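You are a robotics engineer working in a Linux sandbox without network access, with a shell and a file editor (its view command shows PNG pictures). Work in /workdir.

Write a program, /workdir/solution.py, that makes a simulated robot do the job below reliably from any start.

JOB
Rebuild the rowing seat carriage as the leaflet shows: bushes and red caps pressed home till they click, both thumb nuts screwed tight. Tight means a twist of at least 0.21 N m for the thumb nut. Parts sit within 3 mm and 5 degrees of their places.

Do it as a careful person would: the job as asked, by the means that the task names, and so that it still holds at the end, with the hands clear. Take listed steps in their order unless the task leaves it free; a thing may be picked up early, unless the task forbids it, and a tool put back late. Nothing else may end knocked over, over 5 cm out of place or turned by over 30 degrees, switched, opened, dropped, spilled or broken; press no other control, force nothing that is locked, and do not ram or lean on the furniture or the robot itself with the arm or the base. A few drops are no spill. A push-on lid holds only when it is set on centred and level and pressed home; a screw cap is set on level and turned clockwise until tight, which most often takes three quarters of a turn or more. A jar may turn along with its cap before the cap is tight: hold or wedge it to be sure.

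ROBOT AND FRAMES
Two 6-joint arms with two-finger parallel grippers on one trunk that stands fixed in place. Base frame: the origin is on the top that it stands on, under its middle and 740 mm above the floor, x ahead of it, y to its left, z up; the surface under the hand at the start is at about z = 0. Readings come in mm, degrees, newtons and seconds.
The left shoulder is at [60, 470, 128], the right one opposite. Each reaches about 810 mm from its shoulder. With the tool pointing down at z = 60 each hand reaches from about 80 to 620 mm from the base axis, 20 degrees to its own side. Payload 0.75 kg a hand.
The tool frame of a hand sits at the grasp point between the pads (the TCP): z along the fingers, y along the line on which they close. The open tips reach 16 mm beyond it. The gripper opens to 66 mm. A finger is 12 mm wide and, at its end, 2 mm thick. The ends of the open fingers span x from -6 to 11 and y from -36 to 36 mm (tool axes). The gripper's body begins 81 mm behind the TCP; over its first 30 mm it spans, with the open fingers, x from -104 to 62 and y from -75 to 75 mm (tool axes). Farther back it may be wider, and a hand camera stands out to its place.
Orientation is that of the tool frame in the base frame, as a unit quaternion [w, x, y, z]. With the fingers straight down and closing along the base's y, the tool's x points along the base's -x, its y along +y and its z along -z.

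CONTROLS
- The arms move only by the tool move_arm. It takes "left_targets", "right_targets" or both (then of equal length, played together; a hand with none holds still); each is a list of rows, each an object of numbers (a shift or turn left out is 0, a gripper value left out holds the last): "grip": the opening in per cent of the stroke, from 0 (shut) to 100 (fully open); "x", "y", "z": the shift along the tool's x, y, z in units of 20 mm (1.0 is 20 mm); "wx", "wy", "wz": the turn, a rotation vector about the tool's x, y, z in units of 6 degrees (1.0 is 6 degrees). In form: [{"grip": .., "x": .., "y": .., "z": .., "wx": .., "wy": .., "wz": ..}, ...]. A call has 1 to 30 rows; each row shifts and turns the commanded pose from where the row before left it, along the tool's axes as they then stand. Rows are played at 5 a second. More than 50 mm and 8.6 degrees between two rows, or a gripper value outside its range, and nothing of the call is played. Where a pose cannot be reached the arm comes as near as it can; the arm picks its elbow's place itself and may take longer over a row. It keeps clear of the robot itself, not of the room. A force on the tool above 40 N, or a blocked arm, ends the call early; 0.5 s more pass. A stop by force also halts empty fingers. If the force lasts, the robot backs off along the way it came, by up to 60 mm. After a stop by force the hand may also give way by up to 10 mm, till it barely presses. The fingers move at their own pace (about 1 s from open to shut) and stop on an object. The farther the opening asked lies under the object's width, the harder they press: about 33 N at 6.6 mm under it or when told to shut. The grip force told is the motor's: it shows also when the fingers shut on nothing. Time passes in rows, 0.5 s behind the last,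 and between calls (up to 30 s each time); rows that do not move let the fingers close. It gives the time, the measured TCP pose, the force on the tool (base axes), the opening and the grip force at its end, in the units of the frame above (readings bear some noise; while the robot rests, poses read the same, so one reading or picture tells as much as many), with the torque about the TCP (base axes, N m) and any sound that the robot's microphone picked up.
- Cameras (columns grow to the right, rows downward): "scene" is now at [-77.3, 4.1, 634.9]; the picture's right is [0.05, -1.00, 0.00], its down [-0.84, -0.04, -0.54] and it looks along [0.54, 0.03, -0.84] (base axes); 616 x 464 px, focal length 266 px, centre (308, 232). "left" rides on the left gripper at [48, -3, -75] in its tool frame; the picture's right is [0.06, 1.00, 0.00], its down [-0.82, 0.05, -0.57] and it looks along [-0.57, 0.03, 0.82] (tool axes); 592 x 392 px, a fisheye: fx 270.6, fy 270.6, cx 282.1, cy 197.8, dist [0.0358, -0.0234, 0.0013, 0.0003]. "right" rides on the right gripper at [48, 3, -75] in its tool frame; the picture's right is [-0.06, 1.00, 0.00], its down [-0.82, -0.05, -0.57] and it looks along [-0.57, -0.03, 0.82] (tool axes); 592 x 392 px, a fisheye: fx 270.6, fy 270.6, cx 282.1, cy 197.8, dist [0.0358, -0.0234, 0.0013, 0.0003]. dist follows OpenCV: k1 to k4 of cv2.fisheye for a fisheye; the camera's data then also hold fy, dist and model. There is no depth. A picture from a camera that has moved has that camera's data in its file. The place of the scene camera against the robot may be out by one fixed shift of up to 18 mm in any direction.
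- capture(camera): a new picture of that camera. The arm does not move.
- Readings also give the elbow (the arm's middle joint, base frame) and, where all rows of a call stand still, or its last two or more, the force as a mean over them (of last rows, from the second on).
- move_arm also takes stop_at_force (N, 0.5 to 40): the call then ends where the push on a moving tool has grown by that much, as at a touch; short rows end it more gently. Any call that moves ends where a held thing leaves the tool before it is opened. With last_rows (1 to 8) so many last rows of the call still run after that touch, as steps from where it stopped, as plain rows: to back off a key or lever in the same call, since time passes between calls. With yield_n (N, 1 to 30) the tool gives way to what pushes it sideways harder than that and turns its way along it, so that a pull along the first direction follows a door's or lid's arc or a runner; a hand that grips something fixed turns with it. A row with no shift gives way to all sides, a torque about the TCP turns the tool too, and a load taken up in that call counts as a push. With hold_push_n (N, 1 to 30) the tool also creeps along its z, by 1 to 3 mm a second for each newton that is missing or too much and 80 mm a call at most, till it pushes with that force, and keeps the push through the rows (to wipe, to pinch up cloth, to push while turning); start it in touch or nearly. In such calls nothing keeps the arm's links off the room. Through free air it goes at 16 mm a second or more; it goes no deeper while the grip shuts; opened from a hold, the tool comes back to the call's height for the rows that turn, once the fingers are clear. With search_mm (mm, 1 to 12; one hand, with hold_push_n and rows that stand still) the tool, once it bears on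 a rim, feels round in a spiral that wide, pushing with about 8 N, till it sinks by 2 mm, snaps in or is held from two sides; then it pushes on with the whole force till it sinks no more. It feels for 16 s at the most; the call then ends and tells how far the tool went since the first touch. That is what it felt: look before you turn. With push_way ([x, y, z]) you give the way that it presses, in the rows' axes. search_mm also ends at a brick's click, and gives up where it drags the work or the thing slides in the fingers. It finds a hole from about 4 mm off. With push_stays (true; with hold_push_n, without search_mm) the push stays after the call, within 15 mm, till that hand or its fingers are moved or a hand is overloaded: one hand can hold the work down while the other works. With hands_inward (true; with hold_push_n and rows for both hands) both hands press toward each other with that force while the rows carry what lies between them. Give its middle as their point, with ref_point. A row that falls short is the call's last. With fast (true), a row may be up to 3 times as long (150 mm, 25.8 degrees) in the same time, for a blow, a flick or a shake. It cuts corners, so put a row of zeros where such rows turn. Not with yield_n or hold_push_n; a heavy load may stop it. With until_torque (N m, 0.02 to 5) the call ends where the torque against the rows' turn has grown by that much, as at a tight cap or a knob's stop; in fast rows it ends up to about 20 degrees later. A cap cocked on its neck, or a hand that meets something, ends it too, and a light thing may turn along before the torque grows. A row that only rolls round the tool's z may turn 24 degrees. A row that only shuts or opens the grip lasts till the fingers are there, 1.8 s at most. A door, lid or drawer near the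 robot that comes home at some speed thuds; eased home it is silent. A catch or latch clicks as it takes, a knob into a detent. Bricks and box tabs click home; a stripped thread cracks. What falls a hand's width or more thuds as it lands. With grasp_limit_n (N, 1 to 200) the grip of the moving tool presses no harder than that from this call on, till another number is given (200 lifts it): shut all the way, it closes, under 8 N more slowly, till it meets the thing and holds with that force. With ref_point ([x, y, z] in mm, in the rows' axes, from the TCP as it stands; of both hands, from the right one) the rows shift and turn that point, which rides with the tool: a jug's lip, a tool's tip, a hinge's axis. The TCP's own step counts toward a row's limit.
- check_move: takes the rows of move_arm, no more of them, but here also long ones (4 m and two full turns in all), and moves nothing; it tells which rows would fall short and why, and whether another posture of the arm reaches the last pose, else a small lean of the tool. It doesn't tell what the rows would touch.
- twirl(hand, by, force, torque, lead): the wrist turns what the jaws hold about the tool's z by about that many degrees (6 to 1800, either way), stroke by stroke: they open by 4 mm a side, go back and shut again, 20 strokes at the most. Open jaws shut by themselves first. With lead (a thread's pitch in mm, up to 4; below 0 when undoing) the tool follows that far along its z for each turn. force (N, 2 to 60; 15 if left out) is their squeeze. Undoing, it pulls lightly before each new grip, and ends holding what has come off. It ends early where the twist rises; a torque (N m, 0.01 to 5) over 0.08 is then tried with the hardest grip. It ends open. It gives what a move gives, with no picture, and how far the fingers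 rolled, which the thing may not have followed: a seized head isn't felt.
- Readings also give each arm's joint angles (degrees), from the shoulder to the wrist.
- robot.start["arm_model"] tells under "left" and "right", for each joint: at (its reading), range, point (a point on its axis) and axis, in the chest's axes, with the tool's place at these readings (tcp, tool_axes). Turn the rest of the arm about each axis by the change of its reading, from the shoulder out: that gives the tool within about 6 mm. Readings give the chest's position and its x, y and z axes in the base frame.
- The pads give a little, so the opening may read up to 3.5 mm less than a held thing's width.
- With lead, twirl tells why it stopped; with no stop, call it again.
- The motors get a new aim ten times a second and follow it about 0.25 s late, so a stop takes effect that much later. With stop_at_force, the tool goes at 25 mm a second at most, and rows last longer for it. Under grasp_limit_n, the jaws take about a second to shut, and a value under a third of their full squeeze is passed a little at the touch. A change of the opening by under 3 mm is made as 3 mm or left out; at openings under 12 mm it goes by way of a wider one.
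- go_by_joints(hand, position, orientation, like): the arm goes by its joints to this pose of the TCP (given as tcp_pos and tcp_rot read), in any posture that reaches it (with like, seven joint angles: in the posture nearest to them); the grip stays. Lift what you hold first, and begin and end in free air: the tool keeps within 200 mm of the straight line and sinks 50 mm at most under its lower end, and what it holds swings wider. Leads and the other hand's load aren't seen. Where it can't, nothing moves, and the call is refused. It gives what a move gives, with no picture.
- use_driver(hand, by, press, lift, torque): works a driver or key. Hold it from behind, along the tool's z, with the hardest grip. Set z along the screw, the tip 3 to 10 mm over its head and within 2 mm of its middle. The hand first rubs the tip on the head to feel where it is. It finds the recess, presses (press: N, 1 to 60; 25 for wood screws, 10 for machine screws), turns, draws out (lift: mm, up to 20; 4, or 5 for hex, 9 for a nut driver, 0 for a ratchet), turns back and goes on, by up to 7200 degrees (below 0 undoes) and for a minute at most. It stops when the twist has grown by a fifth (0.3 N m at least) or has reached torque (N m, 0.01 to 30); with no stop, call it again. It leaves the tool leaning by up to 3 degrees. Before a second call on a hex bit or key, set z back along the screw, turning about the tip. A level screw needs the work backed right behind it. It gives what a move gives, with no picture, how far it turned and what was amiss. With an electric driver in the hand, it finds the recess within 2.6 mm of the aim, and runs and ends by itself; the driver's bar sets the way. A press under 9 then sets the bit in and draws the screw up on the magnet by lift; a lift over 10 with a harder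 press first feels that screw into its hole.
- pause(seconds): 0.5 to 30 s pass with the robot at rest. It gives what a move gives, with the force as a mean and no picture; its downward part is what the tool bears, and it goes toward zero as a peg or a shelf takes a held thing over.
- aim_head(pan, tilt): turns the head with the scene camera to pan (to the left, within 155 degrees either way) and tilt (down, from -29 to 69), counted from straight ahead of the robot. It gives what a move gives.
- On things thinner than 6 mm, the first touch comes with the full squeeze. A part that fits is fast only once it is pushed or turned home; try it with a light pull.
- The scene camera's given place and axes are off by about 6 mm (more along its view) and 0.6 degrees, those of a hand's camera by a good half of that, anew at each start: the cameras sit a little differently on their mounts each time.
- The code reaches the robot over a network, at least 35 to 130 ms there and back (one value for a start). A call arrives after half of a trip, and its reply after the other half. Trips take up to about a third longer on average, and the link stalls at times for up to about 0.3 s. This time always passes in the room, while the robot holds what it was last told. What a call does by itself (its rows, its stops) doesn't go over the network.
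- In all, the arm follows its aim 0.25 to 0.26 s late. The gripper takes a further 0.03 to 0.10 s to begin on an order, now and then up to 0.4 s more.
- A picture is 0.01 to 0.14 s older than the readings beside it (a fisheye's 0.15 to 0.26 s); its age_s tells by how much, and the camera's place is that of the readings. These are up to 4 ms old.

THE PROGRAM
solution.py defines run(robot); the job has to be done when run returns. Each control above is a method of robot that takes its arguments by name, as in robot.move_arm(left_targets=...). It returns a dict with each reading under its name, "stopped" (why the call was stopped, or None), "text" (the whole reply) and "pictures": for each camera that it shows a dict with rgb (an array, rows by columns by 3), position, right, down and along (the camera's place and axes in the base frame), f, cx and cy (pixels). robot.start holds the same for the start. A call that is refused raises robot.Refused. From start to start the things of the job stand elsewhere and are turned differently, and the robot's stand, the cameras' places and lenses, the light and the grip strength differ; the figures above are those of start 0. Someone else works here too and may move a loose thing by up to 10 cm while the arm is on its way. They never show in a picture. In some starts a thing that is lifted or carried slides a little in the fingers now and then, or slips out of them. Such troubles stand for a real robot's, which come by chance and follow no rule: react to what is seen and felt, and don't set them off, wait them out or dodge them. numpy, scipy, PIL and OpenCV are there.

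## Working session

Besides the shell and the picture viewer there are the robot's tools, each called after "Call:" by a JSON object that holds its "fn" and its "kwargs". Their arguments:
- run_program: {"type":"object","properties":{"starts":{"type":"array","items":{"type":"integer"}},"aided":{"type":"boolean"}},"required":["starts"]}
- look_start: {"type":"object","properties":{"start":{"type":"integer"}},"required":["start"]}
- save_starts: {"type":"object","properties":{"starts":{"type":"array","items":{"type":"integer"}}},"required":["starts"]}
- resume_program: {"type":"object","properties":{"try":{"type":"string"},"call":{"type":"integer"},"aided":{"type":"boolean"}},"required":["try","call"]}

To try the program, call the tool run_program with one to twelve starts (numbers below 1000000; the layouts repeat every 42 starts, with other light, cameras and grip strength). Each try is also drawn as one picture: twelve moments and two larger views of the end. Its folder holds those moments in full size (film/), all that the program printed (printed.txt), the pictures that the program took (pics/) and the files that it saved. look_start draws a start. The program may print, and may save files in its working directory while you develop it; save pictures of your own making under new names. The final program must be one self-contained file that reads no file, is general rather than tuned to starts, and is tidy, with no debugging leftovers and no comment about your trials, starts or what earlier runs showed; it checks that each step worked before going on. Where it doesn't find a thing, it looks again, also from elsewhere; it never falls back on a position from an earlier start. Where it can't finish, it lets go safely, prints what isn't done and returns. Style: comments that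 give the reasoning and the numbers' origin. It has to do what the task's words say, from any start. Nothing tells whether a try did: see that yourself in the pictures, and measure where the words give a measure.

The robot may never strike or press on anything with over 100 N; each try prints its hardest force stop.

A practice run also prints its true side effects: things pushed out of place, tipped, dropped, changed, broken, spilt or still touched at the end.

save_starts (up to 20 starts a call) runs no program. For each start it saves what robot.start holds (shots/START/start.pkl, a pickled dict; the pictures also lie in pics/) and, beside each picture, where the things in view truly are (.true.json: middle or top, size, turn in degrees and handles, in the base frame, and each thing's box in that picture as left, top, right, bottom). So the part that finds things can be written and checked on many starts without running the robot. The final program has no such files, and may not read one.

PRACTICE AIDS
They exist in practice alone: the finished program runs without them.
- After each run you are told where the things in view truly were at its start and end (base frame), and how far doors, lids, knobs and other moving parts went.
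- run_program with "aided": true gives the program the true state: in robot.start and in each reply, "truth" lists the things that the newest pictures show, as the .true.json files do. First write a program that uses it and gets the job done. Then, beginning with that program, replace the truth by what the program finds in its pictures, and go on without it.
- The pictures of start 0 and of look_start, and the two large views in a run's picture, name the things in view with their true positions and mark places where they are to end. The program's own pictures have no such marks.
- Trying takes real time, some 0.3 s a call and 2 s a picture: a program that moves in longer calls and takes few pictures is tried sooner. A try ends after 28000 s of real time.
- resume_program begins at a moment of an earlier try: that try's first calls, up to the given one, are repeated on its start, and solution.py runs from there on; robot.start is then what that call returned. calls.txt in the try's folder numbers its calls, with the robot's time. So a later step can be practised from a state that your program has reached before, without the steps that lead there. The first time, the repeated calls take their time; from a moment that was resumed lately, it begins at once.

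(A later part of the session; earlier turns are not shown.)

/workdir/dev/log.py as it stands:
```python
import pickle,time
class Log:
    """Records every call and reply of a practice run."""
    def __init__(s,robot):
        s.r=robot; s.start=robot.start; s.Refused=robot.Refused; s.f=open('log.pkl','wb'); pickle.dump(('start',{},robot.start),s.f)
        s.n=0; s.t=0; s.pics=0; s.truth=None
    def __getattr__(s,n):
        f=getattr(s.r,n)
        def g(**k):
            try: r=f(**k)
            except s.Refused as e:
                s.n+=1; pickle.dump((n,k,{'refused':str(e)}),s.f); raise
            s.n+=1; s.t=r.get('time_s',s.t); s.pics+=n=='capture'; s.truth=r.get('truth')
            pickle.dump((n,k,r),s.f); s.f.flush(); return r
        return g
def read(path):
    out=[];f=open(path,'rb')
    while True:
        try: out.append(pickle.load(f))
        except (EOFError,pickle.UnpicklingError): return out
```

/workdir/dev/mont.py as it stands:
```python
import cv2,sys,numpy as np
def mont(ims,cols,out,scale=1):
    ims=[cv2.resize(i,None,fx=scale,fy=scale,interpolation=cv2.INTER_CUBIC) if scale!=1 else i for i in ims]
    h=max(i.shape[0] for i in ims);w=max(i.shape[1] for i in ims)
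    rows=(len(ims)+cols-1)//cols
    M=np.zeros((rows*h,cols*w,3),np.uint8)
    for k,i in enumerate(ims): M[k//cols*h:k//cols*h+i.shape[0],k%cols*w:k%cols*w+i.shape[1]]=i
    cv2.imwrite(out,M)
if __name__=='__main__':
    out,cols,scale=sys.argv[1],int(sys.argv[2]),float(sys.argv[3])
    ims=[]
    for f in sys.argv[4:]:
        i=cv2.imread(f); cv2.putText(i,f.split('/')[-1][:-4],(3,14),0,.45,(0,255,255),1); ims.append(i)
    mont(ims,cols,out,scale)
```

```bash
cd /workdir; grep -n "STEP 10" -A 32 runs/033_start92/notes.txt | cut -c1-260; cat src/47_plate.py; cat dev/t95.py; cat dev/pics.py
```

```text
266:[330 p82 t563] STEP 10 side plate
267-[332 p83 t567]    plate 0.74 [ 487.8 -434.4   16.2] [ 0.9 -6.  57. ] 113.25
268-[332 p83 t567]    sees side plate [ 487.8 -434.4   16.2] 6 1.00;
269-[332 p83 t567] candidate plate 0.08 -90 0
270-[334 p84 t569]    near 0.64 [ 0.6 -0.3 -0.4 -1.7 -2.3 -0.7]
271-[335 p84 t571]    settle [-0.5 -1.1 -0.5] [-1.4 -0.3  0.1]
272-[336 p84 t574]    reach [-0.3 -1.2 -4.4] [-1.3 -1.6 -0.1] [0.2, 0.0, 1.5] stopp
273-[337 p84 t575]    reach [-0.6 -1.  -4.3] [-1.2 -1.5  0.2] [-3.2, -1.2, 5.0] 
274-[337 p84 t575] TROUBLE the fingers met something above the side plate 
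275-[341 p85 t580] loose side plate [ 484. -428.] 0 1.00; push cap [ 362. -426.] 0 1.00; push cap [ 198. -238.] 0 0.98; thumb nut [ 333. -272.] 0 0.96; thumb nut [ 454. -171.] 0 0.95;
276-[343 p86 t584]    plate 0.72 [ 488.  -434.5   15.5] [ 1.6 -5.6 57. ] 113.14
277-[343 p86 t584]    sees side plate [ 488.  -434.5   15.5] 6 1.00;
278-[343 p86 t584] candidate plate 0.08 -90 0
279-[345 p87 t586]    near 0.66 [ 0.3  0.9 -0.6 -0.4  1.3 -0.5]
280-[346 p87 t588]    settle [ 0.2 -0.1 -0.7] [-0.9 -0.  -0.1]
281-[347 p87 t590]    reach [ 0.4  0.6 -3.5] [-1.1 -1.8  0.1] [0.1, 0.0, 4.6] stopp
282-[348 p87 t591]    reach [-0.8  0.7 -3.5] [-0.9 -1.4  0.1] [-0.8, -0.1, 5.4] 
283-[349 p87 t592]    grip 3.60 32.90 [-0.3, 0.7, 4.0]
284-[350 p87 t594]    lifted [0. 0. 0.] 3.60 [0.8, 0.5, -5.1]
285-[351 p88 t594]    load side plate 0.61 [  2.  -57.7  24.3] [  2.7   1.5 -57.2] 3.60
286-[354 p89 t601]    load side plate 0.88 [  3. -57.  22.] [  3.5  -0.6 -57.2] 3.60
287-[354 p89 t601]    frame right 1.00 29 [-1.   0.1 -0.2 -0.   0.1  0.3]
288-[355 p89 t604]    settle [-0.5  0.6 -2.7] [0.6 1.  0.2]
289-[356 p90 t604]    load side plate 0.81 [  3. -57.  22.] [  3.6  -0.7 -57.2] 3.60
290-[357 p90 t606]    settle [ 0.2 -1.1  0. ] [ 0.5  0.6 -0.2]
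291-[358 p90 t607]    settle [ 0.2  1.2 -0. ] [0.9 0.6 0.1]
292-[359 p90 t608]    settle [-0.3 -0.2 -0.1] [0.5 0.6 0.1]
293-[360 p90 t611]    reach [ 0.1 -0.7 -3.5] [ 0.9  0.  -0.2] [-0.2, 0.7, 2.4] 
294-[361 p91 t611]    load side plate 0.75 [  3.2 -57.2  21.1] [  3.3   0.3 -57.2] 3.60
295-[364 p92 t614]    check 0.75 [-0.2 -0.3 -0.8  0.3 -1.1 -0.4]
296-[364 p92 t614]    check 0.59 [ 1.9  0.   0.9  0.1 -0.2  0.1]
297-[366 p93 t620] loose push cap [ 362. -426.] 0 1.00; push cap [ 198. -238.] 0 0.99; thumb nut [ 333. -272.] 0 0.96;
298-[366 p93 t620] STEP 11 thumb nut


# ------------------------------------------------------------------ the side plate

class Plate:
    """The side plate. Its axes: origin in the middle of its underside, x toward the flange, y along its length."""

    name, tint, flutes, hub, mark, burden = "side plate", "grey", 0, 0, None, 1.45
    half = np.array([59.0, 95.0])
    thickness, height, hole = 4.0, 22.0, 4.4
    widths, opening = (thickness, thickness), 17.0

    def __init__(self):
        self.boxes = [Box([*-self.half, 0], [*self.half, self.thickness]),
                      Box([self.half[0] - self.thickness, -self.half[1], 0], [*self.half, self.height])]
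        sheet = np.array(list(product(np.linspace(-1, 1, 7), np.linspace(-1, 1, 11), [0]))) * [*self.half, 0]
        self.hull = np.vstack([sheet, sheet[-11:] + self.height * Z])

    def distance(self, points):
        return np.minimum(*(box.distance(points) for box in self.boxes))

    def edges(self, place):
        """The outline and the holes, for a camera in which the plate has this pose."""
        eye, ring = invert(place)[:3, 3], spokes(14)
        found = [Edges([pin.x, pin.y, self.thickness] + self.hole * ring, np.cross(Z, ring), -ring)
                 for pin in AXLES + THIN_PINS]
        for box in self.boxes:
            for start, end in combinations(box.hull, 2):
                # Of the two faces that meet in an edge of the outline, one is seen and one is not.
                faces = np.where(start == box.high, 1, -1) * (start == end)
                if abs(faces).sum() == 2 and ((eye - start) * faces > 0).sum() == 1 and length(end - start) > 5:
                    found.append(straight(start, end, faces, 6, 3.5))
        edges = joined(found)
        hidden, sight = np.zeros(len(edges.points), bool), eye - edges.points + 1e-9
        for box in self.boxes:
            entry, leave = np.sort([(end - edges.points) / sight for end in (box.low, box.high)], 0)
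            hidden |= np.maximum(entry.max(1), 0.002) < leave.min(1)
        return only(edges, ~hidden)


PLATE = Plate()
# Seen only from afar, the plate may have its flange on either side and lean on something.
ROUGH_PLATE = Box([*-PLATE.half - 8, -10], [*PLATE.half + 8, 45])


def covered_edges(place, lid):
    """The outline of the frame with the side plate at the pose lid, for a camera in which the frame has this pose.

    Where the plate is seen against the frame's own grey its edge is too faint, and is left out.
    """
    eye, plate = invert(place)[:3, 3], PLATE.edges(place @ lid)

    def clear_of(half, height, edges):
        crossing = eye + (edges.points - eye) * (height - eye[2]) / (edges.points[:, 2:] - eye[2])
        return only(edges, (abs(crossing[:, :2]) > half + 1).any(1))

    return joined([clear_of(DECK_HALF, DECK, plate._replace(points=carry(lid, plate.points))),
                   clear_of(PLATE.half, lid[2, 3], clear_of(PLATE.half, lid[2, 3] + PLATE.thickness, DECK_EDGES))])


def spot_plate(view, where):
    """Rough place and yaw of a grey sheet with wood all round it, within the cells 'where'. None if there is none."""
    pixels = view.project(GROUND + 12 * Z)
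    grey = sample(likeness(view, PLATE.tint) * view.usable, pixels) * where
    wood = sample(np.maximum(view.table, brownness(view)) * view.usable, pixels)
    score, place, yaw = best_rectangle([(grey - wood, PLATE.half, 0, 1), (wood - grey, PLATE.half + 18, 16, 1)],
                                       range(-90, 90, 6))
    return pose([*place, 9], turn(Z * yaw)) if score > 0.6 else None
from replay import *
import sys
def things(T):
    if isinstance(T,dict): return [t for v in T.values() for t in things(v)] if 'name' not in T else [T]
    if isinstance(T,list): return [t for v in T for t in things(v)]
    return []
run,name,lo,hi=sys.argv[1],sys.argv[2],int(sys.argv[3]),int(sys.argv[4])
L=read(f'/workdir/runs/{run}/log.pkl')
for i in range(lo,min(hi+1,len(L))):
    n,k,r=L[i]
    ts={(tuple(t['centre']),t['tilt'],tuple(t['foot_top_z'])) for t in things(r.get('truth',[])) if name in t['name'] and t['centre'][2]>60}
    print(i,n,k.get('stop_at_force',''),r.get('time_s'),r.get('right_tcp_pos'),r.get('right_force'),r.get('right_width'),sorted(ts),[l for l in r['text'].splitlines() if 'heard' in l])
import sys,cv2,glob,numpy as np
from mont import mont
from log import read
ims=[]
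for spec in sys.argv[3:]:
    run,ns=spec.split(':'); L=read(f'/workdir/runs/{run}/log.pkl')
    for n in ns.split(','):
        (c,p),=L[int(n)][2]['pictures'].items(); i=p['rgb'][:,:,::-1].copy()
        if c!='scene': i=i[::-1,::-1].copy()
        cv2.putText(i,run+' '+n,(3,14),0,.5,(0,255,255),1); ims.append(i)
mont(ims,int(sys.argv[1]),'/workdir/tmp/a.png',float(sys.argv[2]))
```

```bash
cd /workdir/dev; python3 - <<'E'
from log import read
L=read('/workdir/runs/033_start91/log.pkl')
for i in range(428,484):
    n,k,r=L[i]
    print(i,n,k.get('camera',''),list(r.get('pictures',{})) if isinstance(r,dict) else r, r.get('right_tcp_pos'))
def things(T):
    if isinstance(T,dict): return [t for v in T.values() for t in things(v)] if 'name' not in T else [T]
    if isinstance(T,list): return [t for v in T for t in things(v)]
    return []
for i in (431,432,433,434,476,477):
    for t in things(L[i][2].get('truth',[])):
        if 'side plate' in t['name']: print(i,t)
E
```

```text
428 move_arm  [] [287.6, -110.1, 85.3]
429 move_arm  [] [293.6, -105.9, 146.9]
430 capture right ['right'] None
431 move_arm  [] [256.3, -449.6, 209.3]
432 capture right ['right'] None
433 move_arm  [] [352.8, -410.9, 56.5]
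434 capture right ['right'] None
435 move_arm  [] [235.7, -466.0, 327.1]
436 capture scene ['scene'] None
437 move_arm  [] [255.7, -448.7, 211.9]
438 capture right ['right'] None
439 move_arm  [] [350.6, -409.9, 57.7]
440 capture right ['right'] None
441 move_arm  [] [233.9, -466.6, 326.1]
442 capture scene ['scene'] None
443 move_arm  [] [255.9, -450.7, 211.9]
444 capture right ['right'] None
445 move_arm  [] [349.3, -412.1, 57.9]
446 capture right ['right'] None
447 move_arm  [] [232.2, -468.4, 327.2]
448 capture scene ['scene'] None
449 move_arm  [] [253.9, -451.5, 212.1]
450 capture right ['right'] None
451 move_arm  [] [350.6, -412.7, 57.0]
452 capture right ['right'] None
453 move_arm  [] [233.8, -466.0, 328.3]
454 capture scene ['scene'] None
455 move_arm  [] [255.4, -451.3, 211.3]
456 capture right ['right'] None
457 move_arm  [] [349.5, -413.2, 56.1]
458 capture right ['right'] None
459 move_arm  [] [232.1, -469.6, 325.6]
460 capture scene ['scene'] None
461 move_arm  [] [254.7, -451.8, 210.0]
462 capture right ['right'] None
463 move_arm  [] [349.6, -412.6, 58.2]
464 capture right ['right'] None
465 move_arm  [] [341.7, -416.6, 35.3]
466 move_arm  [] [337.0, -418.1, 35.3]
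467 move_arm  [] [339.9, -418.4, 36.6]
468 move_arm  [] [339.3, -419.3, 20.1]
469 move_arm  [] [339.6, -419.2, 20.0]
470 move_arm  [] [348.4, -414.0, 53.0]
471 go_by_joints  [] [346.3, -414.7, 53.9]
472 move_arm  [] [224.5, -470.8, 331.3]
473 capture scene ['scene'] None
474 move_arm  [] [248.7, -454.4, 213.2]
475 capture right ['right'] None
476 move_arm  [] [345.1, -416.4, 62.1]
477 capture right ['right'] None
478 move_arm  [] [338.5, -420.6, 44.9]
479 move_arm  [] [342.3, -418.5, 47.5]
480 move_arm  [] [340.4, -421.8, 23.2]
481 move_arm  [] [340.7, -421.7, 22.9]
482 move_arm  [] [337.8, -422.9, 76.0]
483 capture right ['right'] None
431 {'name': 'side plate', 'centre': [289.0, -448.0, 19.0], 'size': [190.0, 118.0, 22.0], 'yaw': -57.0, 'tilt': 7, 'foot_top_z': [0.0, 37.0]}
432 {'name': 'side plate', 'centre': [289.0, -448.0, 19.0], 'size': [190.0, 118.0, 22.0], 'yaw': -57.0, 'tilt': 7, 'foot_top_z': [0.0, 37.0]}
433 {'name': 'side plate', 'centre': [289.0, -448.0, 19.0], 'size': [190.0, 118.0, 22.0], 'yaw': -57.0, 'tilt': 7, 'foot_top_z': [0.0, 37.0]}
434 {'name': 'side plate', 'centre': [289.0, -448.0, 19.0], 'size': [190.0, 118.0, 22.0], 'yaw': -57.0, 'tilt': 7, 'foot_top_z': [0.0, 37.0]}
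476 {'name': 'side plate', 'centre': [289.0, -448.0, 19.0], 'size': [190.0, 118.0, 22.0], 'yaw': -57.0, 'tilt': 8, 'foot_top_z': [0.0, 37.0]}
477 {'name': 'side plate', 'centre': [289.0, -448.0, 19.0], 'size': [190.0, 118.0, 22.0], 'yaw': -57.0, 'tilt': 8, 'foot_top_z': [0.0, 37.0]}
```

```bash
cd /workdir/dev; python3 pics.py 2 1.0 033_start91:432,434,464,477 033_start92:332,334; sed -n 1,212p ../src/20_view.py
```

```text
# ------------------------------------------------------------------ pictures

class View:
    """A picture, its lens, and the best known pose of the camera that took it."""

    def __init__(self, picture):
        self.rgb = picture["rgb"].astype(np.float32)
        axes = np.array([picture["right"], picture["down"], picture["along"]]).T
        self.pose = pose(picture["position"], Rotation.from_matrix(axes).as_matrix())
        self.focal = np.array([picture["f"], picture.get("fy", picture["f"])])
        self.centre = np.array([picture["cx"], picture["cy"]]) - 0.5
        self.dist = picture.get("dist")
        # Where the room is seen. A fisheye's picture ends 305 px from its middle.
        height, width = self.rgb.shape[:2]
        self.usable = np.ones((height, width), np.float32)
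        if self.dist is not None:
            rows, columns = np.mgrid[:height, :width]
            self.usable[np.hypot(columns - self.centre[0], rows - self.centre[1]) > 290] = 0

    def pixels(self, points):
        """Project points that are given in the camera's axes."""
        if self.dist is None:
            return points[..., :2] / np.maximum(points[..., 2:], 1) * self.focal + self.centre
        radius = length(points[..., :2]) + 1e-9
        angle = np.minimum(np.arctan2(radius, points[..., 2]), 1.6)
        square, (k1, k2, k3, k4) = angle * angle, self.dist
        bend = 1 + square * (k1 + square * (k2 + square * (k3 + square * k4)))
        return points[..., :2] * (angle * bend / radius)[..., None] * self.focal + self.centre

    def project(self, points):
        return self.pixels(carry(invert(self.pose), points))

    def cover(self, pixels, margin=3):
        """Mark the convex hull of these pixels as hidden."""
        hull = cv2.convexHull(np.clip(pixels, -3000, 3000).round().astype(np.int32))
        cv2.fillConvexPoly(self.usable, hull, 0)
        cv2.polylines(self.usable, [hull], True, 0, 2 * margin)

    def without(self, silhouettes):
        """A copy in which these hulls, too, are hidden."""
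        view = copy(self)
        view.tones, view.table, view.usable = self.tones, self.table, self.usable.copy()
        for pixels in silhouettes:
            view.cover(pixels, 2)
        return view

    @cached_property
    def tones(self):
        """Redness, yellowness and lightness, as log ratios to the table nearby.

        The table is the light wood that fills most of each picture. Measuring
        against it takes out the camera's colour cast and the patches of sun.
        """
        red, green, blue = cv2.split(np.log(cv2.GaussianBlur(self.rgb, (0, 0), 0.6) + 8))
        tones = np.dstack([red - green, green - blue, (red + green + blue) / 3])
        wood = (abs(tones[..., 0] - 0.12) < 0.17) & (abs(tones[..., 1] - 0.28) < 0.18) & (tones[..., 2] > 4.2)
        wood &= self.usable > 0
        usual = np.median(tones[wood], axis=0) if wood.sum() > 500 else np.array([0.12, 0.25, 5.0])
        table = (table_misfit(tones - usual) < 0.7) & (self.usable > 0)
        small = cv2.resize(np.dstack([(tones - usual) * table[..., None], table]).astype(np.float32),
                           None, fx=0.25, fy=0.25, interpolation=cv2.INTER_AREA)
        wide = cv2.GaussianBlur(small, (0, 0), 10)
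        near = cv2.GaussianBlur(small, (0, 0), 2.5) + 0.1 * wide
        local = np.dstack([wide[..., :2] / (wide[..., 3:] + 0.02), near[..., 2] / (near[..., 3] + 0.002)])
        return (tones - usual - cv2.resize(local, tones.shape[1::-1])).astype(np.float32)

    @cached_property
    def table(self):
        """From 0 to 1, how much each pixel looks like the bare table."""
        return ramp(table_misfit(self.tones), 1.2, 0.8) * self.usable


def table_misfit(tones):
    """Under 1 for the table's tones. Sunlight warms the wood as it lightens it, and shade cools it."""
    red, yellow, light = np.moveaxis(tones, -1, 0)
    sun = np.clip(light, -0.4, 0.6)
    red, yellow = (tone - np.clip(tone, np.minimum(0.1 * sun, 0), np.maximum(0.16 * sun, 0)) for tone in (red, yellow))
    return np.maximum.reduce([abs(red) / 0.08, abs(yellow) / 0.15, abs(red + yellow) / 0.16, abs(light) / 1.1])


def disc(radius):
    return cv2.getStructuringElement(cv2.MORPH_ELLIPSE, (2 * radius + 1,) * 2)


def sample(image, pixels):
    """Bilinear samples of an image; zero outside it."""
    flat = pixels.reshape(-1, 2).astype(np.float32)
    block = np.resize(flat, (len(flat) // 512 + 1, 512, 2))
    values = cv2.remap(image, block, None, cv2.INTER_LINEAR)
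    return values.reshape((-1,) + image.shape[2:])[:len(flat)].reshape(pixels.shape[:-1] + image.shape[2:])


# ------------------------------------------------------------------ fitting edges

Edges = namedtuple("Edges", "points along outward")
Fit = namedtuple("Fit", "state cov share count")


def straight(start, end, outward, spacing=4.0, trim=2.0):
    """Points on a straight edge, short of its corners."""
    start, end = np.array(start, float), np.array(end, float)
    span, along = length(end - start), unit(end - start)
    points = start + np.linspace(trim, span - trim, max(int(span / spacing), 3))[:, None] * along
    return Edges(points, np.tile(along, (len(points), 1)), np.tile(outward, (len(points), 1)).astype(float))


def joined(edges):
    return Edges(*map(np.concatenate, zip(*edges)))


def only(edges, which):
    return Edges(*(part[which] for part in edges))


def outline(view, place, edges):
    """Pixels and outward normals of edges whose owner has this pose in the camera."""
    pixels, ahead, outside = (view.pixels(carry(place, edges.points + 0.2 * way))
                              for way in (0, edges.along, edges.outward))
    normals = unit((ahead - pixels)[:, ::-1] * [1, -1])
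    return pixels, normals * np.where(((outside - pixels) * normals).sum(1) < 0, -1, 1)[:, None]


def any_change(colours):
    """Strength of a colour step of either sign, along profiles sampled every half pixel."""
    return length(colours[:, 3:] - colours[:, :-3]) / np.sqrt(3)


def to_lighter(colours):
    light = colours.mean(-1)
    return light[:, 3:] - light[:, :-3]


def to_wood(colours):
    """A step from grey metal to wood: red less blue, scaled so that the metal reads zero."""
    inside = colours[:, :3].mean(1) + 1
    warmth = colours[..., 0] - colours[..., 2] * np.median(inside[:, 0] / inside[:, 2])
    return warmth[:, 3:] - warmth[:, :-3]


def find_edges(view, pixels, normals, span, strength_of):
    """Offset of the clearest step within span pixels along each normal, if seen, and if clear."""
    offsets = np.arange(-span - 1.25, span + 1.3, 0.5)
    probes = pixels[:, None] + offsets[:, None] * normals[:, None]
    seen = sample(view.usable, probes).min(1) > 0.9
    if not seen.any():
        return np.zeros(len(pixels)), seen, seen
    strength = np.zeros((len(pixels), len(offsets) - 3))
    strength[seen] = strength_of(sample(view.rgb, probes[seen]))
    middles = offsets[3:] - 0.75
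    before, here, after = strength[:, :-2], strength[:, 1:-1], strength[:, 2:]
    peaks = np.where((here >= before) & (here >= after), here, 0)
    best = np.arange(len(pixels)), (peaks * np.exp(-0.5 * (middles[1:-1] / span) ** 2)).argmax(1)
    bend = np.minimum(before[best] - 2 * here[best] + after[best], -1e-6)
    # The grain of the pictures makes steps of up to about 5 grey levels.
    return (middles[best[1] + 1] + 0.25 * np.clip((before[best] - after[best]) / bend, -1, 1),
            seen, peaks[best] > 6)


def fit_edges(view, edges_of, place_of, mean, cov, spans, strength_of=any_change, state=None):
    """Kalman update of a state from the edges of a thing whose pose in the camera is place_of(state).

    The edges are sought within ever smaller spans. share is the part of the
    count of points in view that end up within 0.8 px of a clear edge.
    """
    state = mean if state is None else state
    for span in spans:
        place = place_of(state)
        edges = edges_of(place)
        pixels, normals = outline(view, place, edges)
        offsets, seen, clear = find_edges(view, pixels, normals, span, strength_of)
        if clear.sum() < 6:
            return Fit(mean, cov, 0.0, int(seen.sum()))
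        moves = np.array([((view.pixels(carry(nudge(place, d), edges.points)) - pixels) * normals).sum(1) / 0.05
                          for d in 0.05 * np.eye(6)] + [np.ones(len(pixels))]).T
        # The seventh unknown: blur and shading make a whole outline look up to 0.25 px larger or smaller.
        chain = np.vstack([slopes(place_of, state), 0 * state])
        spread, back = chain @ cov @ chain.T + np.diag([0] * 6 + [0.25 ** 2]), chain @ (mean - state)
        misses = offsets
        for _ in range(5):
            # Neighbouring points err alike, so all together count as 16 readings good to 0.25 px.
            weights = clear / (1 + (misses / (0.3 * span)) ** 2) ** 2 * min(16 / clear.sum(), 0.3) / 0.25 ** 2
            information = moves.T @ (moves * weights[:, None])
            blend = np.linalg.inv(np.eye(7) + information @ spread)
            pull = blend @ moves.T @ (weights * (offsets - moves @ back))
            misses = offsets - moves @ (back + spread @ pull)
        gain = cov @ chain.T
        state = mean + gain @ pull
    cov = cov - gain @ blend @ information @ gain.T
    return Fit(state, (cov + cov.T) / 2, (clear & (abs(misses) < 0.8)).sum() / seen.sum(), int(seen.sum()))


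def search_edges(view, edges, place_of, mean, cov, inside, reaches=(7, 5, 3, 2)):
    """A start for fit_edges: the likely state in which the image 'inside' falls most across the edges."""
    random = np.random.default_rng(0)
    place, chain = place_of(mean), slopes(place_of, mean)
    spread = chain @ cov @ chain.T + 1e-6 * np.eye(6)
    edges = only(edges, np.s_[::max(len(edges.points) // 60, 1)])
    best, scatter = np.zeros(6), 1.5 * spread
    for reach in reaches:
        normals = outline(view, nudge(place, best), edges)[1]
        steps = np.vstack([best, random.multivariate_normal(best, scatter, 2500)])
        axes = Rotation.from_rotvec(steps[:, 3:], degrees=True).as_matrix() @ place[:3, :3]
        pixels = view.pixels(edges.points @ axes.transpose(0, 2, 1) + place[:3, 3] + steps[:, None, :3])
        soft = cv2.GaussianBlur(inside, (0, 0), 0.35 * reach)
        inner, outer = pixels - reach * normals, pixels + reach * normals
        score = ((sample(soft, inner) - sample(soft, outer))
                 * sample(view.usable, inner) * sample(view.usable, outer)).mean(1)
        good = steps[np.argsort(-score)[:15]]
        best, scatter = good[0], (good - good[0]).T @ (good - good[0]) / len(good) + 0.002 * spread
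    return mean + cov @ chain.T @ np.linalg.solve(spread, best)
```

View /workdir/tmp/a.png

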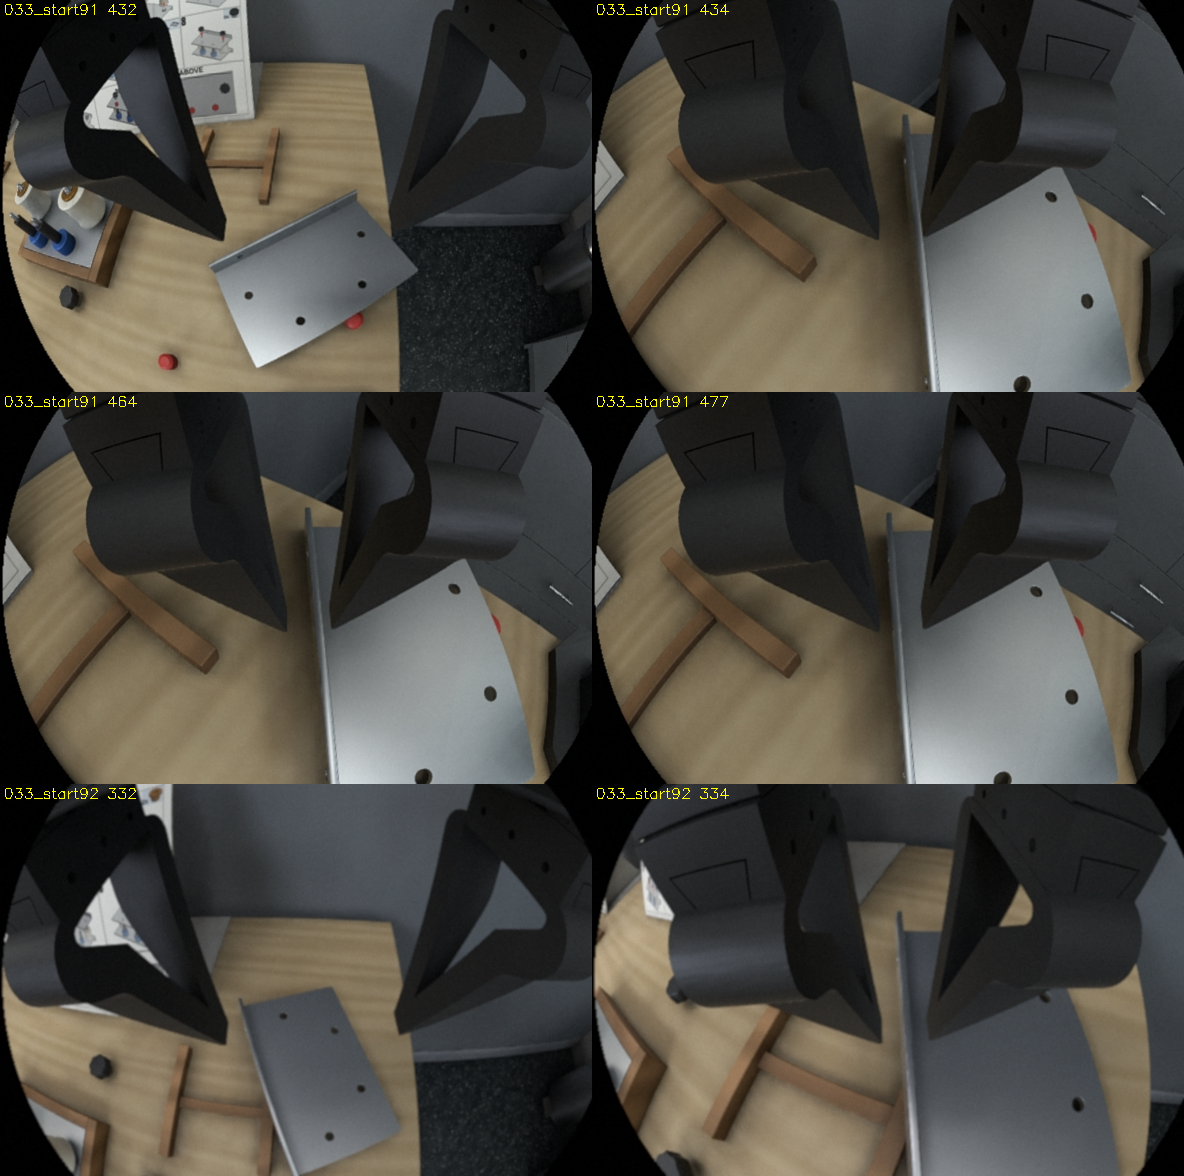

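```bash
cd /workdir/dev; cat replay.py | head -60; grep -n "def fit_part" -A 32 ../src/45_parts.py; grep -n "def take" -A 45 ../src/60_hand.py; grep -n "def grasp" -A 28 ../src/60_hand.py; ls
```

```text
import sys; sys.path.insert(0,'/workdir/dev')
from S import *; from log import read
np.set_printoptions(precision=2,suppress=True,linewidth=200)
def jac(ch,q):
    return np.array([step_to(ch.pose(q+d),ch.pose(q)) for d in .01*np.eye(6)]).T/.01
def torques(ch,q,r,h):
    J=jac(ch,q); return (J[:3].T@np.array(r[h+'_force'])/1000+np.radians(J[3:]).T@np.array(r[h+'_torque']))*57.296
def commands(L,h):
    """yield (index, name, args, reply, list of commanded poses)"""
    cmd=None
    for i,(n,k,r) in enumerate(L):
        path=[]
        if n=='go_by_joints' and k['hand']==h:
            w,x,y,z=k['orientation']; cmd=pose(k['position'],Rotation.from_quat([x,y,z,w]).as_matrix()); path=[cmd]
        elif n=='move_arm' and h+'_targets' in k and cmd is not None:
            for row in k[h+'_targets']:
                cmd=cmd@pose([20*row.get(a,0) for a in 'xyz'],turn([6*row.get(a,0) for a in('wx','wy','wz')])); path.append(cmd)
        if path: yield i,n,k,r,path
def crop(v,pix,size=360,gam=1,pts=(),pad=8):
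    lo,hi=pix.min(0),pix.max(0); c=np.round((lo+hi)/2); s=int((hi-lo).max()/2+pad)
    im=cv2.getRectSubPix(v.rgb,(2*s+1,2*s+1),tuple(map(float,c)))
    im=cv2.resize((255*(im[:,:,::-1]/255.)**gam).astype(np.uint8),(size,size),interpolation=cv2.INTER_CUBIC); k=size/(2*s+1)
    for u in pts: cv2.circle(im,tuple((((u-c+s+.5)*k-.5)*16).astype(int)),14,(0,255,0),-1,cv2.LINE_AA,4)
    return im[::-1,::-1].copy() if v.dist is not None else im
def hand_view(L,i,arms):
    """view of capture i with the given arms' beliefs"""
    h=L[i][1]['camera']; a=arms[h]; r=[x[2] for x in L[:i] if h+'_tcp_pos' in x[2]][-1]; a.note(r)
    class R:
        def capture(s,camera): return L[i][2]
    a.robot=R(); return a.picture()
def new_arms(L):
    class R: start=L[0][2]
    b=Belief(); arms={h:Arm(R,h,b) for h in('left','right')}
    for h,a in arms.items(): a.find_fingers(R.start['pictures'][h])
    return arms
class End(BaseException): pass
class Replay:
    """Gives the logged replies in order."""
    class Refused(Exception): pass
    def __init__(s,run,stop=10**9):
        import glob
        s.L=read(glob.glob(f'/workdir/runs/{run}/log.pkl')[0]); s.start=s.L[0][2]; s.n=0; s.stop=stop
    def __getattr__(s,n):
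        def g(**k):
            s.n+=1
            if s.n>=len(s.L) or s.n>s.stop or s.L[s.n][0]!=n: s.n-=1; s.asked=n,k; raise End()
            if 'refused' in s.L[s.n][2]: raise s.Refused(s.L[s.n][2]['refused'])
            return s.L[s.n][2]
        return g
def heightmap(room,marks=()):
    im=cv2.applyColorMap(np.clip(room.heights*255/300,0,255).astype(np.uint8),cv2.COLORMAP_TURBO); im=cv2.resize(im,None,fx=3,fy=3,interpolation=0)
    px=lambda p:tuple((((np.array(p[:2])-CORNER)/CELL+.5)*3)[::-1].astype(int).tolist())
    for pl,sh in room.things(): cv2.polylines(im,[cv2.convexHull(np.array([px(p) for p in carry(pl,sh.hull)]))],True,(255,255,255),1)
    for p in marks: cv2.circle(im,px(p),2,(0,255,0),-1)
    return im[::-1,::-1].copy()
198:def fit_part(view, eye, part, spread, pivot=None, reaches=(7, 5, 3, 2)):
199-    """Refine a part's pose for a camera at the pose eye. Gives the pose and the share of its edges that fit.
200-
201-    The pose is uncertain by this spread of steps, which turn about the pivot or else the part's middle.
202-    """
203-    kind, centre = part.kind, pose(part.middle if pivot is None else pivot)
204-    held = invert(centre) @ part.place
205-    mean, cov = np.zeros(6), np.diag(np.square(spread, dtype=float))
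206-    # A knob's flutes repeat every 45 degrees, so it is tried at three turns.
207-    turns = [np.r_[0, 0, 0, yaw * part.axis] for yaw in ((0, -15, 15) if kind.flutes else (0,))]
208-
209-    def place_of(step):
210-        return invert(eye) @ nudge(centre, step) @ held
211-
212-    def best_from(start):
213-        return max((fit_edges(view, kind.edges, place_of, mean, cov, (*reaches[2:], 1.5), state=start + step)
214-                    for step in turns), key=merit)
215-
216-    def merit(fit):
217-        return fit.share - 0.01 * np.square(fit.state / (np.array(spread) + 0.1)).sum()
218-
219-    fit = best_from(mean)
220-    if fit.share < 0.8:
221-        edges = kind.edges(place_of(mean))
222-        start = search_edges(view, only(edges, edges.points[:, 2] >= kind.hub), place_of, mean, cov,
223-                             likeness(view, kind.tint), reaches)
224-        fit = max(fit, best_from(start), key=merit)
225-    keep("part", view, eye=eye, kind=kind.name, place=part.place, spread=spread, pivot=pivot, result=eye @ place_of(fit.state), share=fit.share)  #DEV
226-    return eye @ place_of(fit.state), fit.share * min(fit.count / 20, 1)
348:    def take(self, part, tool):
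349-        """Close the fingers on a part from a pose close above it."""
350-        self.settle(self.above(part, tool, 7), 1.5)
351-        self.clicked = False
352-        short = self.reach(tool, 3)
353-        if short < -3:
354-            self.settle(tool, 1.5)
355-        # Fingers that have come down on something beside the part may still be low enough to take it.
356-        above_tips = carry(part.place, part.kind.hull)[:, 2].max() - carry(self.tool(), TIP * Z)[2]
357-        if short > (9 if above_tips > 7 and part.kind is not PLATE else 4):
358-            raise Trouble(f"the fingers met something above the {part.kind.name}")
359-        self.grip(0)
360-        say("   grip", self.width, self.reading[self.hand + "_grip_force"], self.reading[self.hand + "_force"])  #DEV
361-        if not self.holds(part.kind) or self.width > part.kind.widths[1] + 2:
362-            self.grip(part.kind.opening)
363-            raise Trouble(f"the fingers missed the {part.kind.name}")
364-        # Closing centres the part between the pads and squares it to them.
365-        miss = step_to(invert(self.tool()) @ tool, pose()) * [1, 0, 1, 0, 1, 0]
366-        self.origin, self.as_taken = tool, nudge(pose(), miss) @ invert(tool) @ part.place
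367-        self.load = Part(part.kind, self.as_taken)
368-
369-    def let_go(self):
370-        """Open the fingers and draw them back over the part's top."""
371-        part, self.load = self.carried, None
372-        self.grip(self.width + 11)
373-        self.withdraw(length(self.above(part, self.tool(), 22)[:3, 3] - self.tool()[:3, 3]))
374-
375-    def setting_down(self, foot, yaw):
376-        """The tool pose, with this heading, in which the held part stands on a point or, if it cannot, lies there."""
377-        load = self.load
378-        tilt = self.skew(load.kind, load.axis)
379-        if not self.TILTS[0] - 15 < tilt < self.TILTS[1] + 15:
380-            tilt -= 90 * np.sign(tilt)
381-        axes = leaning(yaw, np.clip(tilt, *self.TILTS))
382-        return pose(foot + load.kind.rise(axes @ load.axis) * Z - axes @ load.middle, axes)
383-
384-    def as_left(self, tool):
385-        """The held part as it will rest when it is let go at this tool pose."""
386-        part = Part(self.load.kind, tool @ self.load.place)
387-        part.ends_known = part.lies     # the ends of one that stands are easily told again
388-        axes = turn(Z * heading(part.axis)) @ turn(Y * part.kind.side * part.lies)
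389-        middle = part.middle * [1, 1, 0] + part.kind.rise(axes[:, 2]) * Z
390-        part.place = pose(middle - axes[:, 2] * part.kind.height / 2, axes)
391-        return part
392-
393-    def put_down(self, foot, yaw):
271:    def grasp(part, yaw, tilt):
272-        """The tool pose that takes a round part across its axis, or the side plate by the middle of its flange."""
273-        kind = part.kind
274-        if kind is PLATE:
275-            axes = leaning(yaw, tilt)
276-            flange = [kind.half[0] - kind.thickness / 2, 0, kind.thickness + 7.5]
277-            return part.place @ pose(flange - axes @ [PAD_X, 0, TIP - 5], axes)
278-        hold = kind.holds[0 if part.lies or part.axis[2] > 0 else -1]
279-        depth = min((kind.height - hold) / 2, 5)
280-        # A part that lies is taken by its middle, unless one end is the wider.
281-        off_middle = (hold + depth - kind.height / 2) * (part.axis * (kind.side < 90) if part.lies else Z)
282-        if kind.flutes and not part.lies:
283-            yaw -= (yaw - heading(part.place[:3, 0]) + 22.5) % 45 - 22.5
284-        axes = leaning(yaw, tilt)
285-        # A nut is taken on the wrist's axis, about which it will be turned.
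286-        tool = pose(part.middle + off_middle - axes @ [0 if kind.flutes else PAD_X, 0, TIP - depth], axes)
287-        lowest = carry(tool, finger_corners(0, 1)[:4])[:, 2].min()
288-        return shifted(tool, max(part.middle[2] - kind.rise(part.axis) + 1.5 - lowest, 0) * Z)
289-
290-    @staticmethod
291-    def above(part, tool, gap):
292-        """The tool drawn back along the fingers until their tips are this far above the part's top."""
293-        top = carry(part.place, part.kind.hull)[:, 2].max()
294-        return shifted(tool, (top + gap - carry(tool, TIP * Z)[2]) / tool[2, 2] * tool[:3, 2])
295-
296-    @staticmethod
297-    def skew(kind, axis):
298-        """The tool's tilt at which a part stands upright that has this axis in the tool's axes."""
299-        tilt = heading([-axis[2], -axis[0]])
--
302:    def grasp_cost(self, part, yaw, tilt):
303-        """A part taken askew has to be stood up and taken again; one taken upside down, to be laid down before that."""
304-        if part.kind is PLATE:
305-            return abs(tilt) / 8
306-        skew = self.skew(part.kind, part.axis @ leaning(yaw, tilt))
307-        # A part that falls up to 7 degrees short of upright rights itself when it is let go.
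308-        beyond = max(self.TILTS[0] - skew, skew - self.TILTS[1]) - 7
309-        if beyond < 0:
310-            return 3 * (abs(skew) > 6) + abs(skew) / 20 + (part.lies and tilt > 24)
311-        return 16 + tilt / 50 if beyond < 90 else np.inf
312-
313-    def best_grasp(self, part, limit=np.inf, failed=()):
314-        """Cost, yaw and tilt of the least awkward grasp, if it costs less than the limit.
315-
316-        A grasp costs more for each of the failed tool poses that it is turned like, or only tilted like.
317-        """
318-        if part.kind is PLATE:
319-            yaws = [90, -90]
320-        elif part.lies:
321-            yaws = heading(part.axis) + np.array([0, 180])
322-        else:
323-            yaws = heading(part.middle - self.chain.shoulder) + np.arange(-165, 166, 15)
324-        points, best = gripper_points(round(part.kind.opening)), (limit, None, None)
325-        for cost, *grasp in sorted((self.grasp_cost(part, yaw, tilt), yaw, tilt)
326-                                   for yaw in yaws for tilt in (0, 12, -12, 24, -24, 36, *self.TILTS)):
327-            if cost >= best[0]:
328-                break
329-            tool = self.grasp(part, *grasp)
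330-            cost += self.awkwardness(tool, points, part)
S.py
S_old.py
__pycache__
devhead.py
e.py
e1.py
e2.py
e3.py
e4.py
e5.py
e6.py
ed.py
fits.py
head0.py
kin.py
log.py
mktruth.py
mont.py
pics.py
replay.py
restore.py
shape.py
stops.py
sumr.py
t1.py
t10.py
t100.py
t101.py
t102.py
t103.py
t104.py
t11.py
t12.py
t13.py
t14.py
t15.py
t16.py
t17.py
t18.py
t19.py
t2.py
t20.py
t21.py
t22.py
t23.py
t24.py
t25.py
t26.py
t27.py
t28.py
t29.py
t3.py
t30.py
t31.py
t32.py
t33.py
t34.py
t35.py
t36.py
t37.py
t38.py
t39.py
t4.py
t40.py
t41.py
t42.py
t43.py
t44.py
t45.py
t46.py
t47.py
t48.py
t49.py
t5.py
t50.py
t51.py
t52.py
t53.py
t54.py
t55.py
t56.py
t57.py
t58.py
t59.py
t6.py
t60.py
t61.py
t62.py
t63.py
t64.py
t7.py
t70.py
t71.py
t72.py
t73.py
t74.py
t75.py
t76.py
t77.py
t78.py
t79.py
t8.py
t80.py
t81.py
t82.py
t83.py
t84.py
t85.py
t86.py
t87.py
t88.py
t9.py
t90.py
t91.py
t92.py
t93.py
t94.py
t95.py
t96.py
t97.py
t98.py
t99.py
tr.py
truth.py
vis0.py
x1.py
x10.py
x2.py
x3.py
x4.py
x5.py
x6.py
x7.py
x8.py
x9.py
```

```bash
cd /workdir/dev; cat fits.py; cat devhead.py; cd ..; grep -h -A3 "candidate plate" runs/02[5-9]_*/notes.txt runs/03*/notes.txt | grep near | awk '{print $5}' | sort -n | tr '\n' ' '; echo; grep -l "met something above the side plate" runs/0[23]*/notes.txt | wc -l;  grep -l "candidate plate" runs/0[23]*/notes.txt | wc -l; grep -c "no longer where it was" runs/0[23]*/notes.txt | grep -v ":0"
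```

```text
"""python3 fits.py COLS SIZE run:n1,n2 ... : crops with the kept part fits drawn (raw | overlay)"""
import sys
from replay import *
from mont import mont
from t31 import kept_views
K={k.name:k for k in KINDS+[PLATE]}
ims=[]
for spec in sys.argv[3:]:
    run,ns=spec.split(':'); kv=kept_views(run,'part')
    for n in map(int,ns.split(',')):
        c=[(v,k) for v,k in kv if v.n==n]
        if not c: print('none',run,n); continue
        v,k=max(c,key=lambda x:x[1]['share']); kind=K[k['kind']]; P=invert(k['eye'])@k['result']
        px=v.pixels(carry(P,kind.edges(P).points)); hull=np.clip(v.pixels(carry(P,kind.hull)),0,[592,392])
        for pts in((),px):
            im=crop(v,hull,int(sys.argv[2]),.55,pts,pad=14); cv2.putText(im,f"{run[4:]} {n} {k['share']:.2f}",(3,14),0,.5,(0,255,255),1); ims.append(im)
mont(ims,int(sys.argv[1]),'/workdir/tmp/a.png')
import sys,pickle,traceback; sys.path.insert(0,'/workdir/dev')
from log import Log
np.set_printoptions(precision=1,suppress=True,linewidth=220)
_notes=open('notes.txt','w'); _log=[None]
def say(*a):
    L=_log[0]
    print(f"[{L.n} p{L.pics} t{L.t:.0f}]",*[f"{x:.2f}" if isinstance(x,(float,np.floating)) else x for x in a],file=_notes,flush=True)
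def logged(robot):
    _log[0]=Log(robot); return _log[0]
_kept=open('kept.pkl','wb')
def keep(tag,view,**k):
    pickle.dump(dict(tag=tag,n=view.n,pose=view.pose,usable=np.packbits(view.usable>0),**k),_kept); _kept.flush()
_init=View.__init__
def _new(s,p): _init(s,p); s.n=_log[0].n
View.__init__=_new
def _plain(job):
    def parts(ps): return [(p.kind.name,p.place,p.score,p.close) for p in ps]
    r=job.room
    return dict(mean=job.belief.mean,cov=job.belief.cov,fitted=parts(r.fitted),loose=parts(r.loose),upset=[k.name for k in r.upset],heights=r.heights.astype(np.float16),top=r.top,
      hands=[dict({k:getattr(h,k) for k in('angles','command','sure','way','lag','lag_cov','bias')},reading={k:v for k,v in h.reading.items() if k not in('pictures','truth')}) for h in job.hands])
_cp=open('states.pkl','wb')
def checkpoint(job,done):
    pickle.dump((done,_log[0].n,_plain(job)),_cp); _cp.flush()
_run=run
def run(robot):
    try: _run(robot)
    except Exception: say(traceback.format_exc()); print('CRASH')
0.00 0.02 0.48 0.56 0.57 0.58 0.59 0.59 0.59 0.60 0.63 0.64 0.65 0.66 0.67 0.68 0.69 0.71 0.72 0.72 0.72 0.72 0.73 0.73 0.74 0.74 0.74 0.75 0.75 0.75 0.75 0.76 0.76 0.76 0.77 0.78 0.78 0.78 0.79 0.79 0.79 0.80 0.80 0.80 0.81 0.81 0.81 0.81 0.81 0.82 0.82 0.82 0.82 0.83 0.83 0.83 0.83 0.83 0.83 0.84 0.84 0.84 0.84 0.84 0.84 0.85 0.85 0.85 0.85 0.87 0.87 0.87 0.88 0.88 0.89 0.89 0.89 0.89 0.89 0.90 0.91 0.91 0.92 0.92 0.92 0.92 0.94 0.94 0.95 0.96 0.97 0.97 1.00 1.00 
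2
94
runs/025_start48/notes.txt:1
runs/028_start48/notes.txt:1
runs/028_start6/notes.txt:1
runs/029_start48/notes.txt:1
runs/033_start91/notes.txt:5
```

```bash
cd /workdir/dev; cat t31.py | head -30; python3 fits.py 4 440 033_start91:434,464,477 033_start92:332,334,345
```

```text
from replay import *
from mont import mont
import time
def kept_views(run,tag):
    L=read(f'/workdir/runs/{run}/log.pkl'); out=[]
    for k in read(f'/workdir/runs/{run}/kept.pkl'):
        if k['tag']!=tag: continue
        (c,p),=L[k['n']][2]['pictures'].items(); v=View(p); v.pose=k['pose']; v.usable=np.unpackbits(k['usable'])[:v.usable.size].reshape(v.usable.shape).astype(np.float32); v.n=k['n']; out.append((v,k))
    return out
if __name__=='__main__':
  ims=[]
  for s in(0,3,7):
    for v,k in kept_views(f'015_start{s}','plate'):
        t=time.time(); fits=[]
        for yaw in(0,180):
            place=k['place']@pose(axes=turn(Z*yaw)); po=lambda st:invert(v.pose)@nudge(place,st)
            mean,cov=np.zeros(6),np.diag(np.square([8,8,8,6,6,4.]))
            st=search_edges(v,PLATE.edges(po(mean)),po,mean,cov,likeness(v,'grey'),(12,8,5,3,2))
            f=fit_edges(v,PLATE.edges,po,mean,cov,(5,3,2,1.5),state=st); fits.append((f.share,nudge(place,f.state),f))
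        b=max(fits,key=lambda x:x[0]); P=b[1]
        print(s,v.n,[round(x[0],2) for x in fits],b[2].count,carry(P,[0,0,11]),P[:3,2]*57.3,round(heading(P[:3,0]),1),step_to(P,k['place'])[:3],round(time.time()-t,2))
        c=invert(v.pose)@P; px=v.pixels(carry(c,PLATE.edges(c).points)); ims.append(crop(v,np.clip(px,0,[592,392]),450,.8,px))
  mont(ims,4,'/workdir/tmp/a.png')
```

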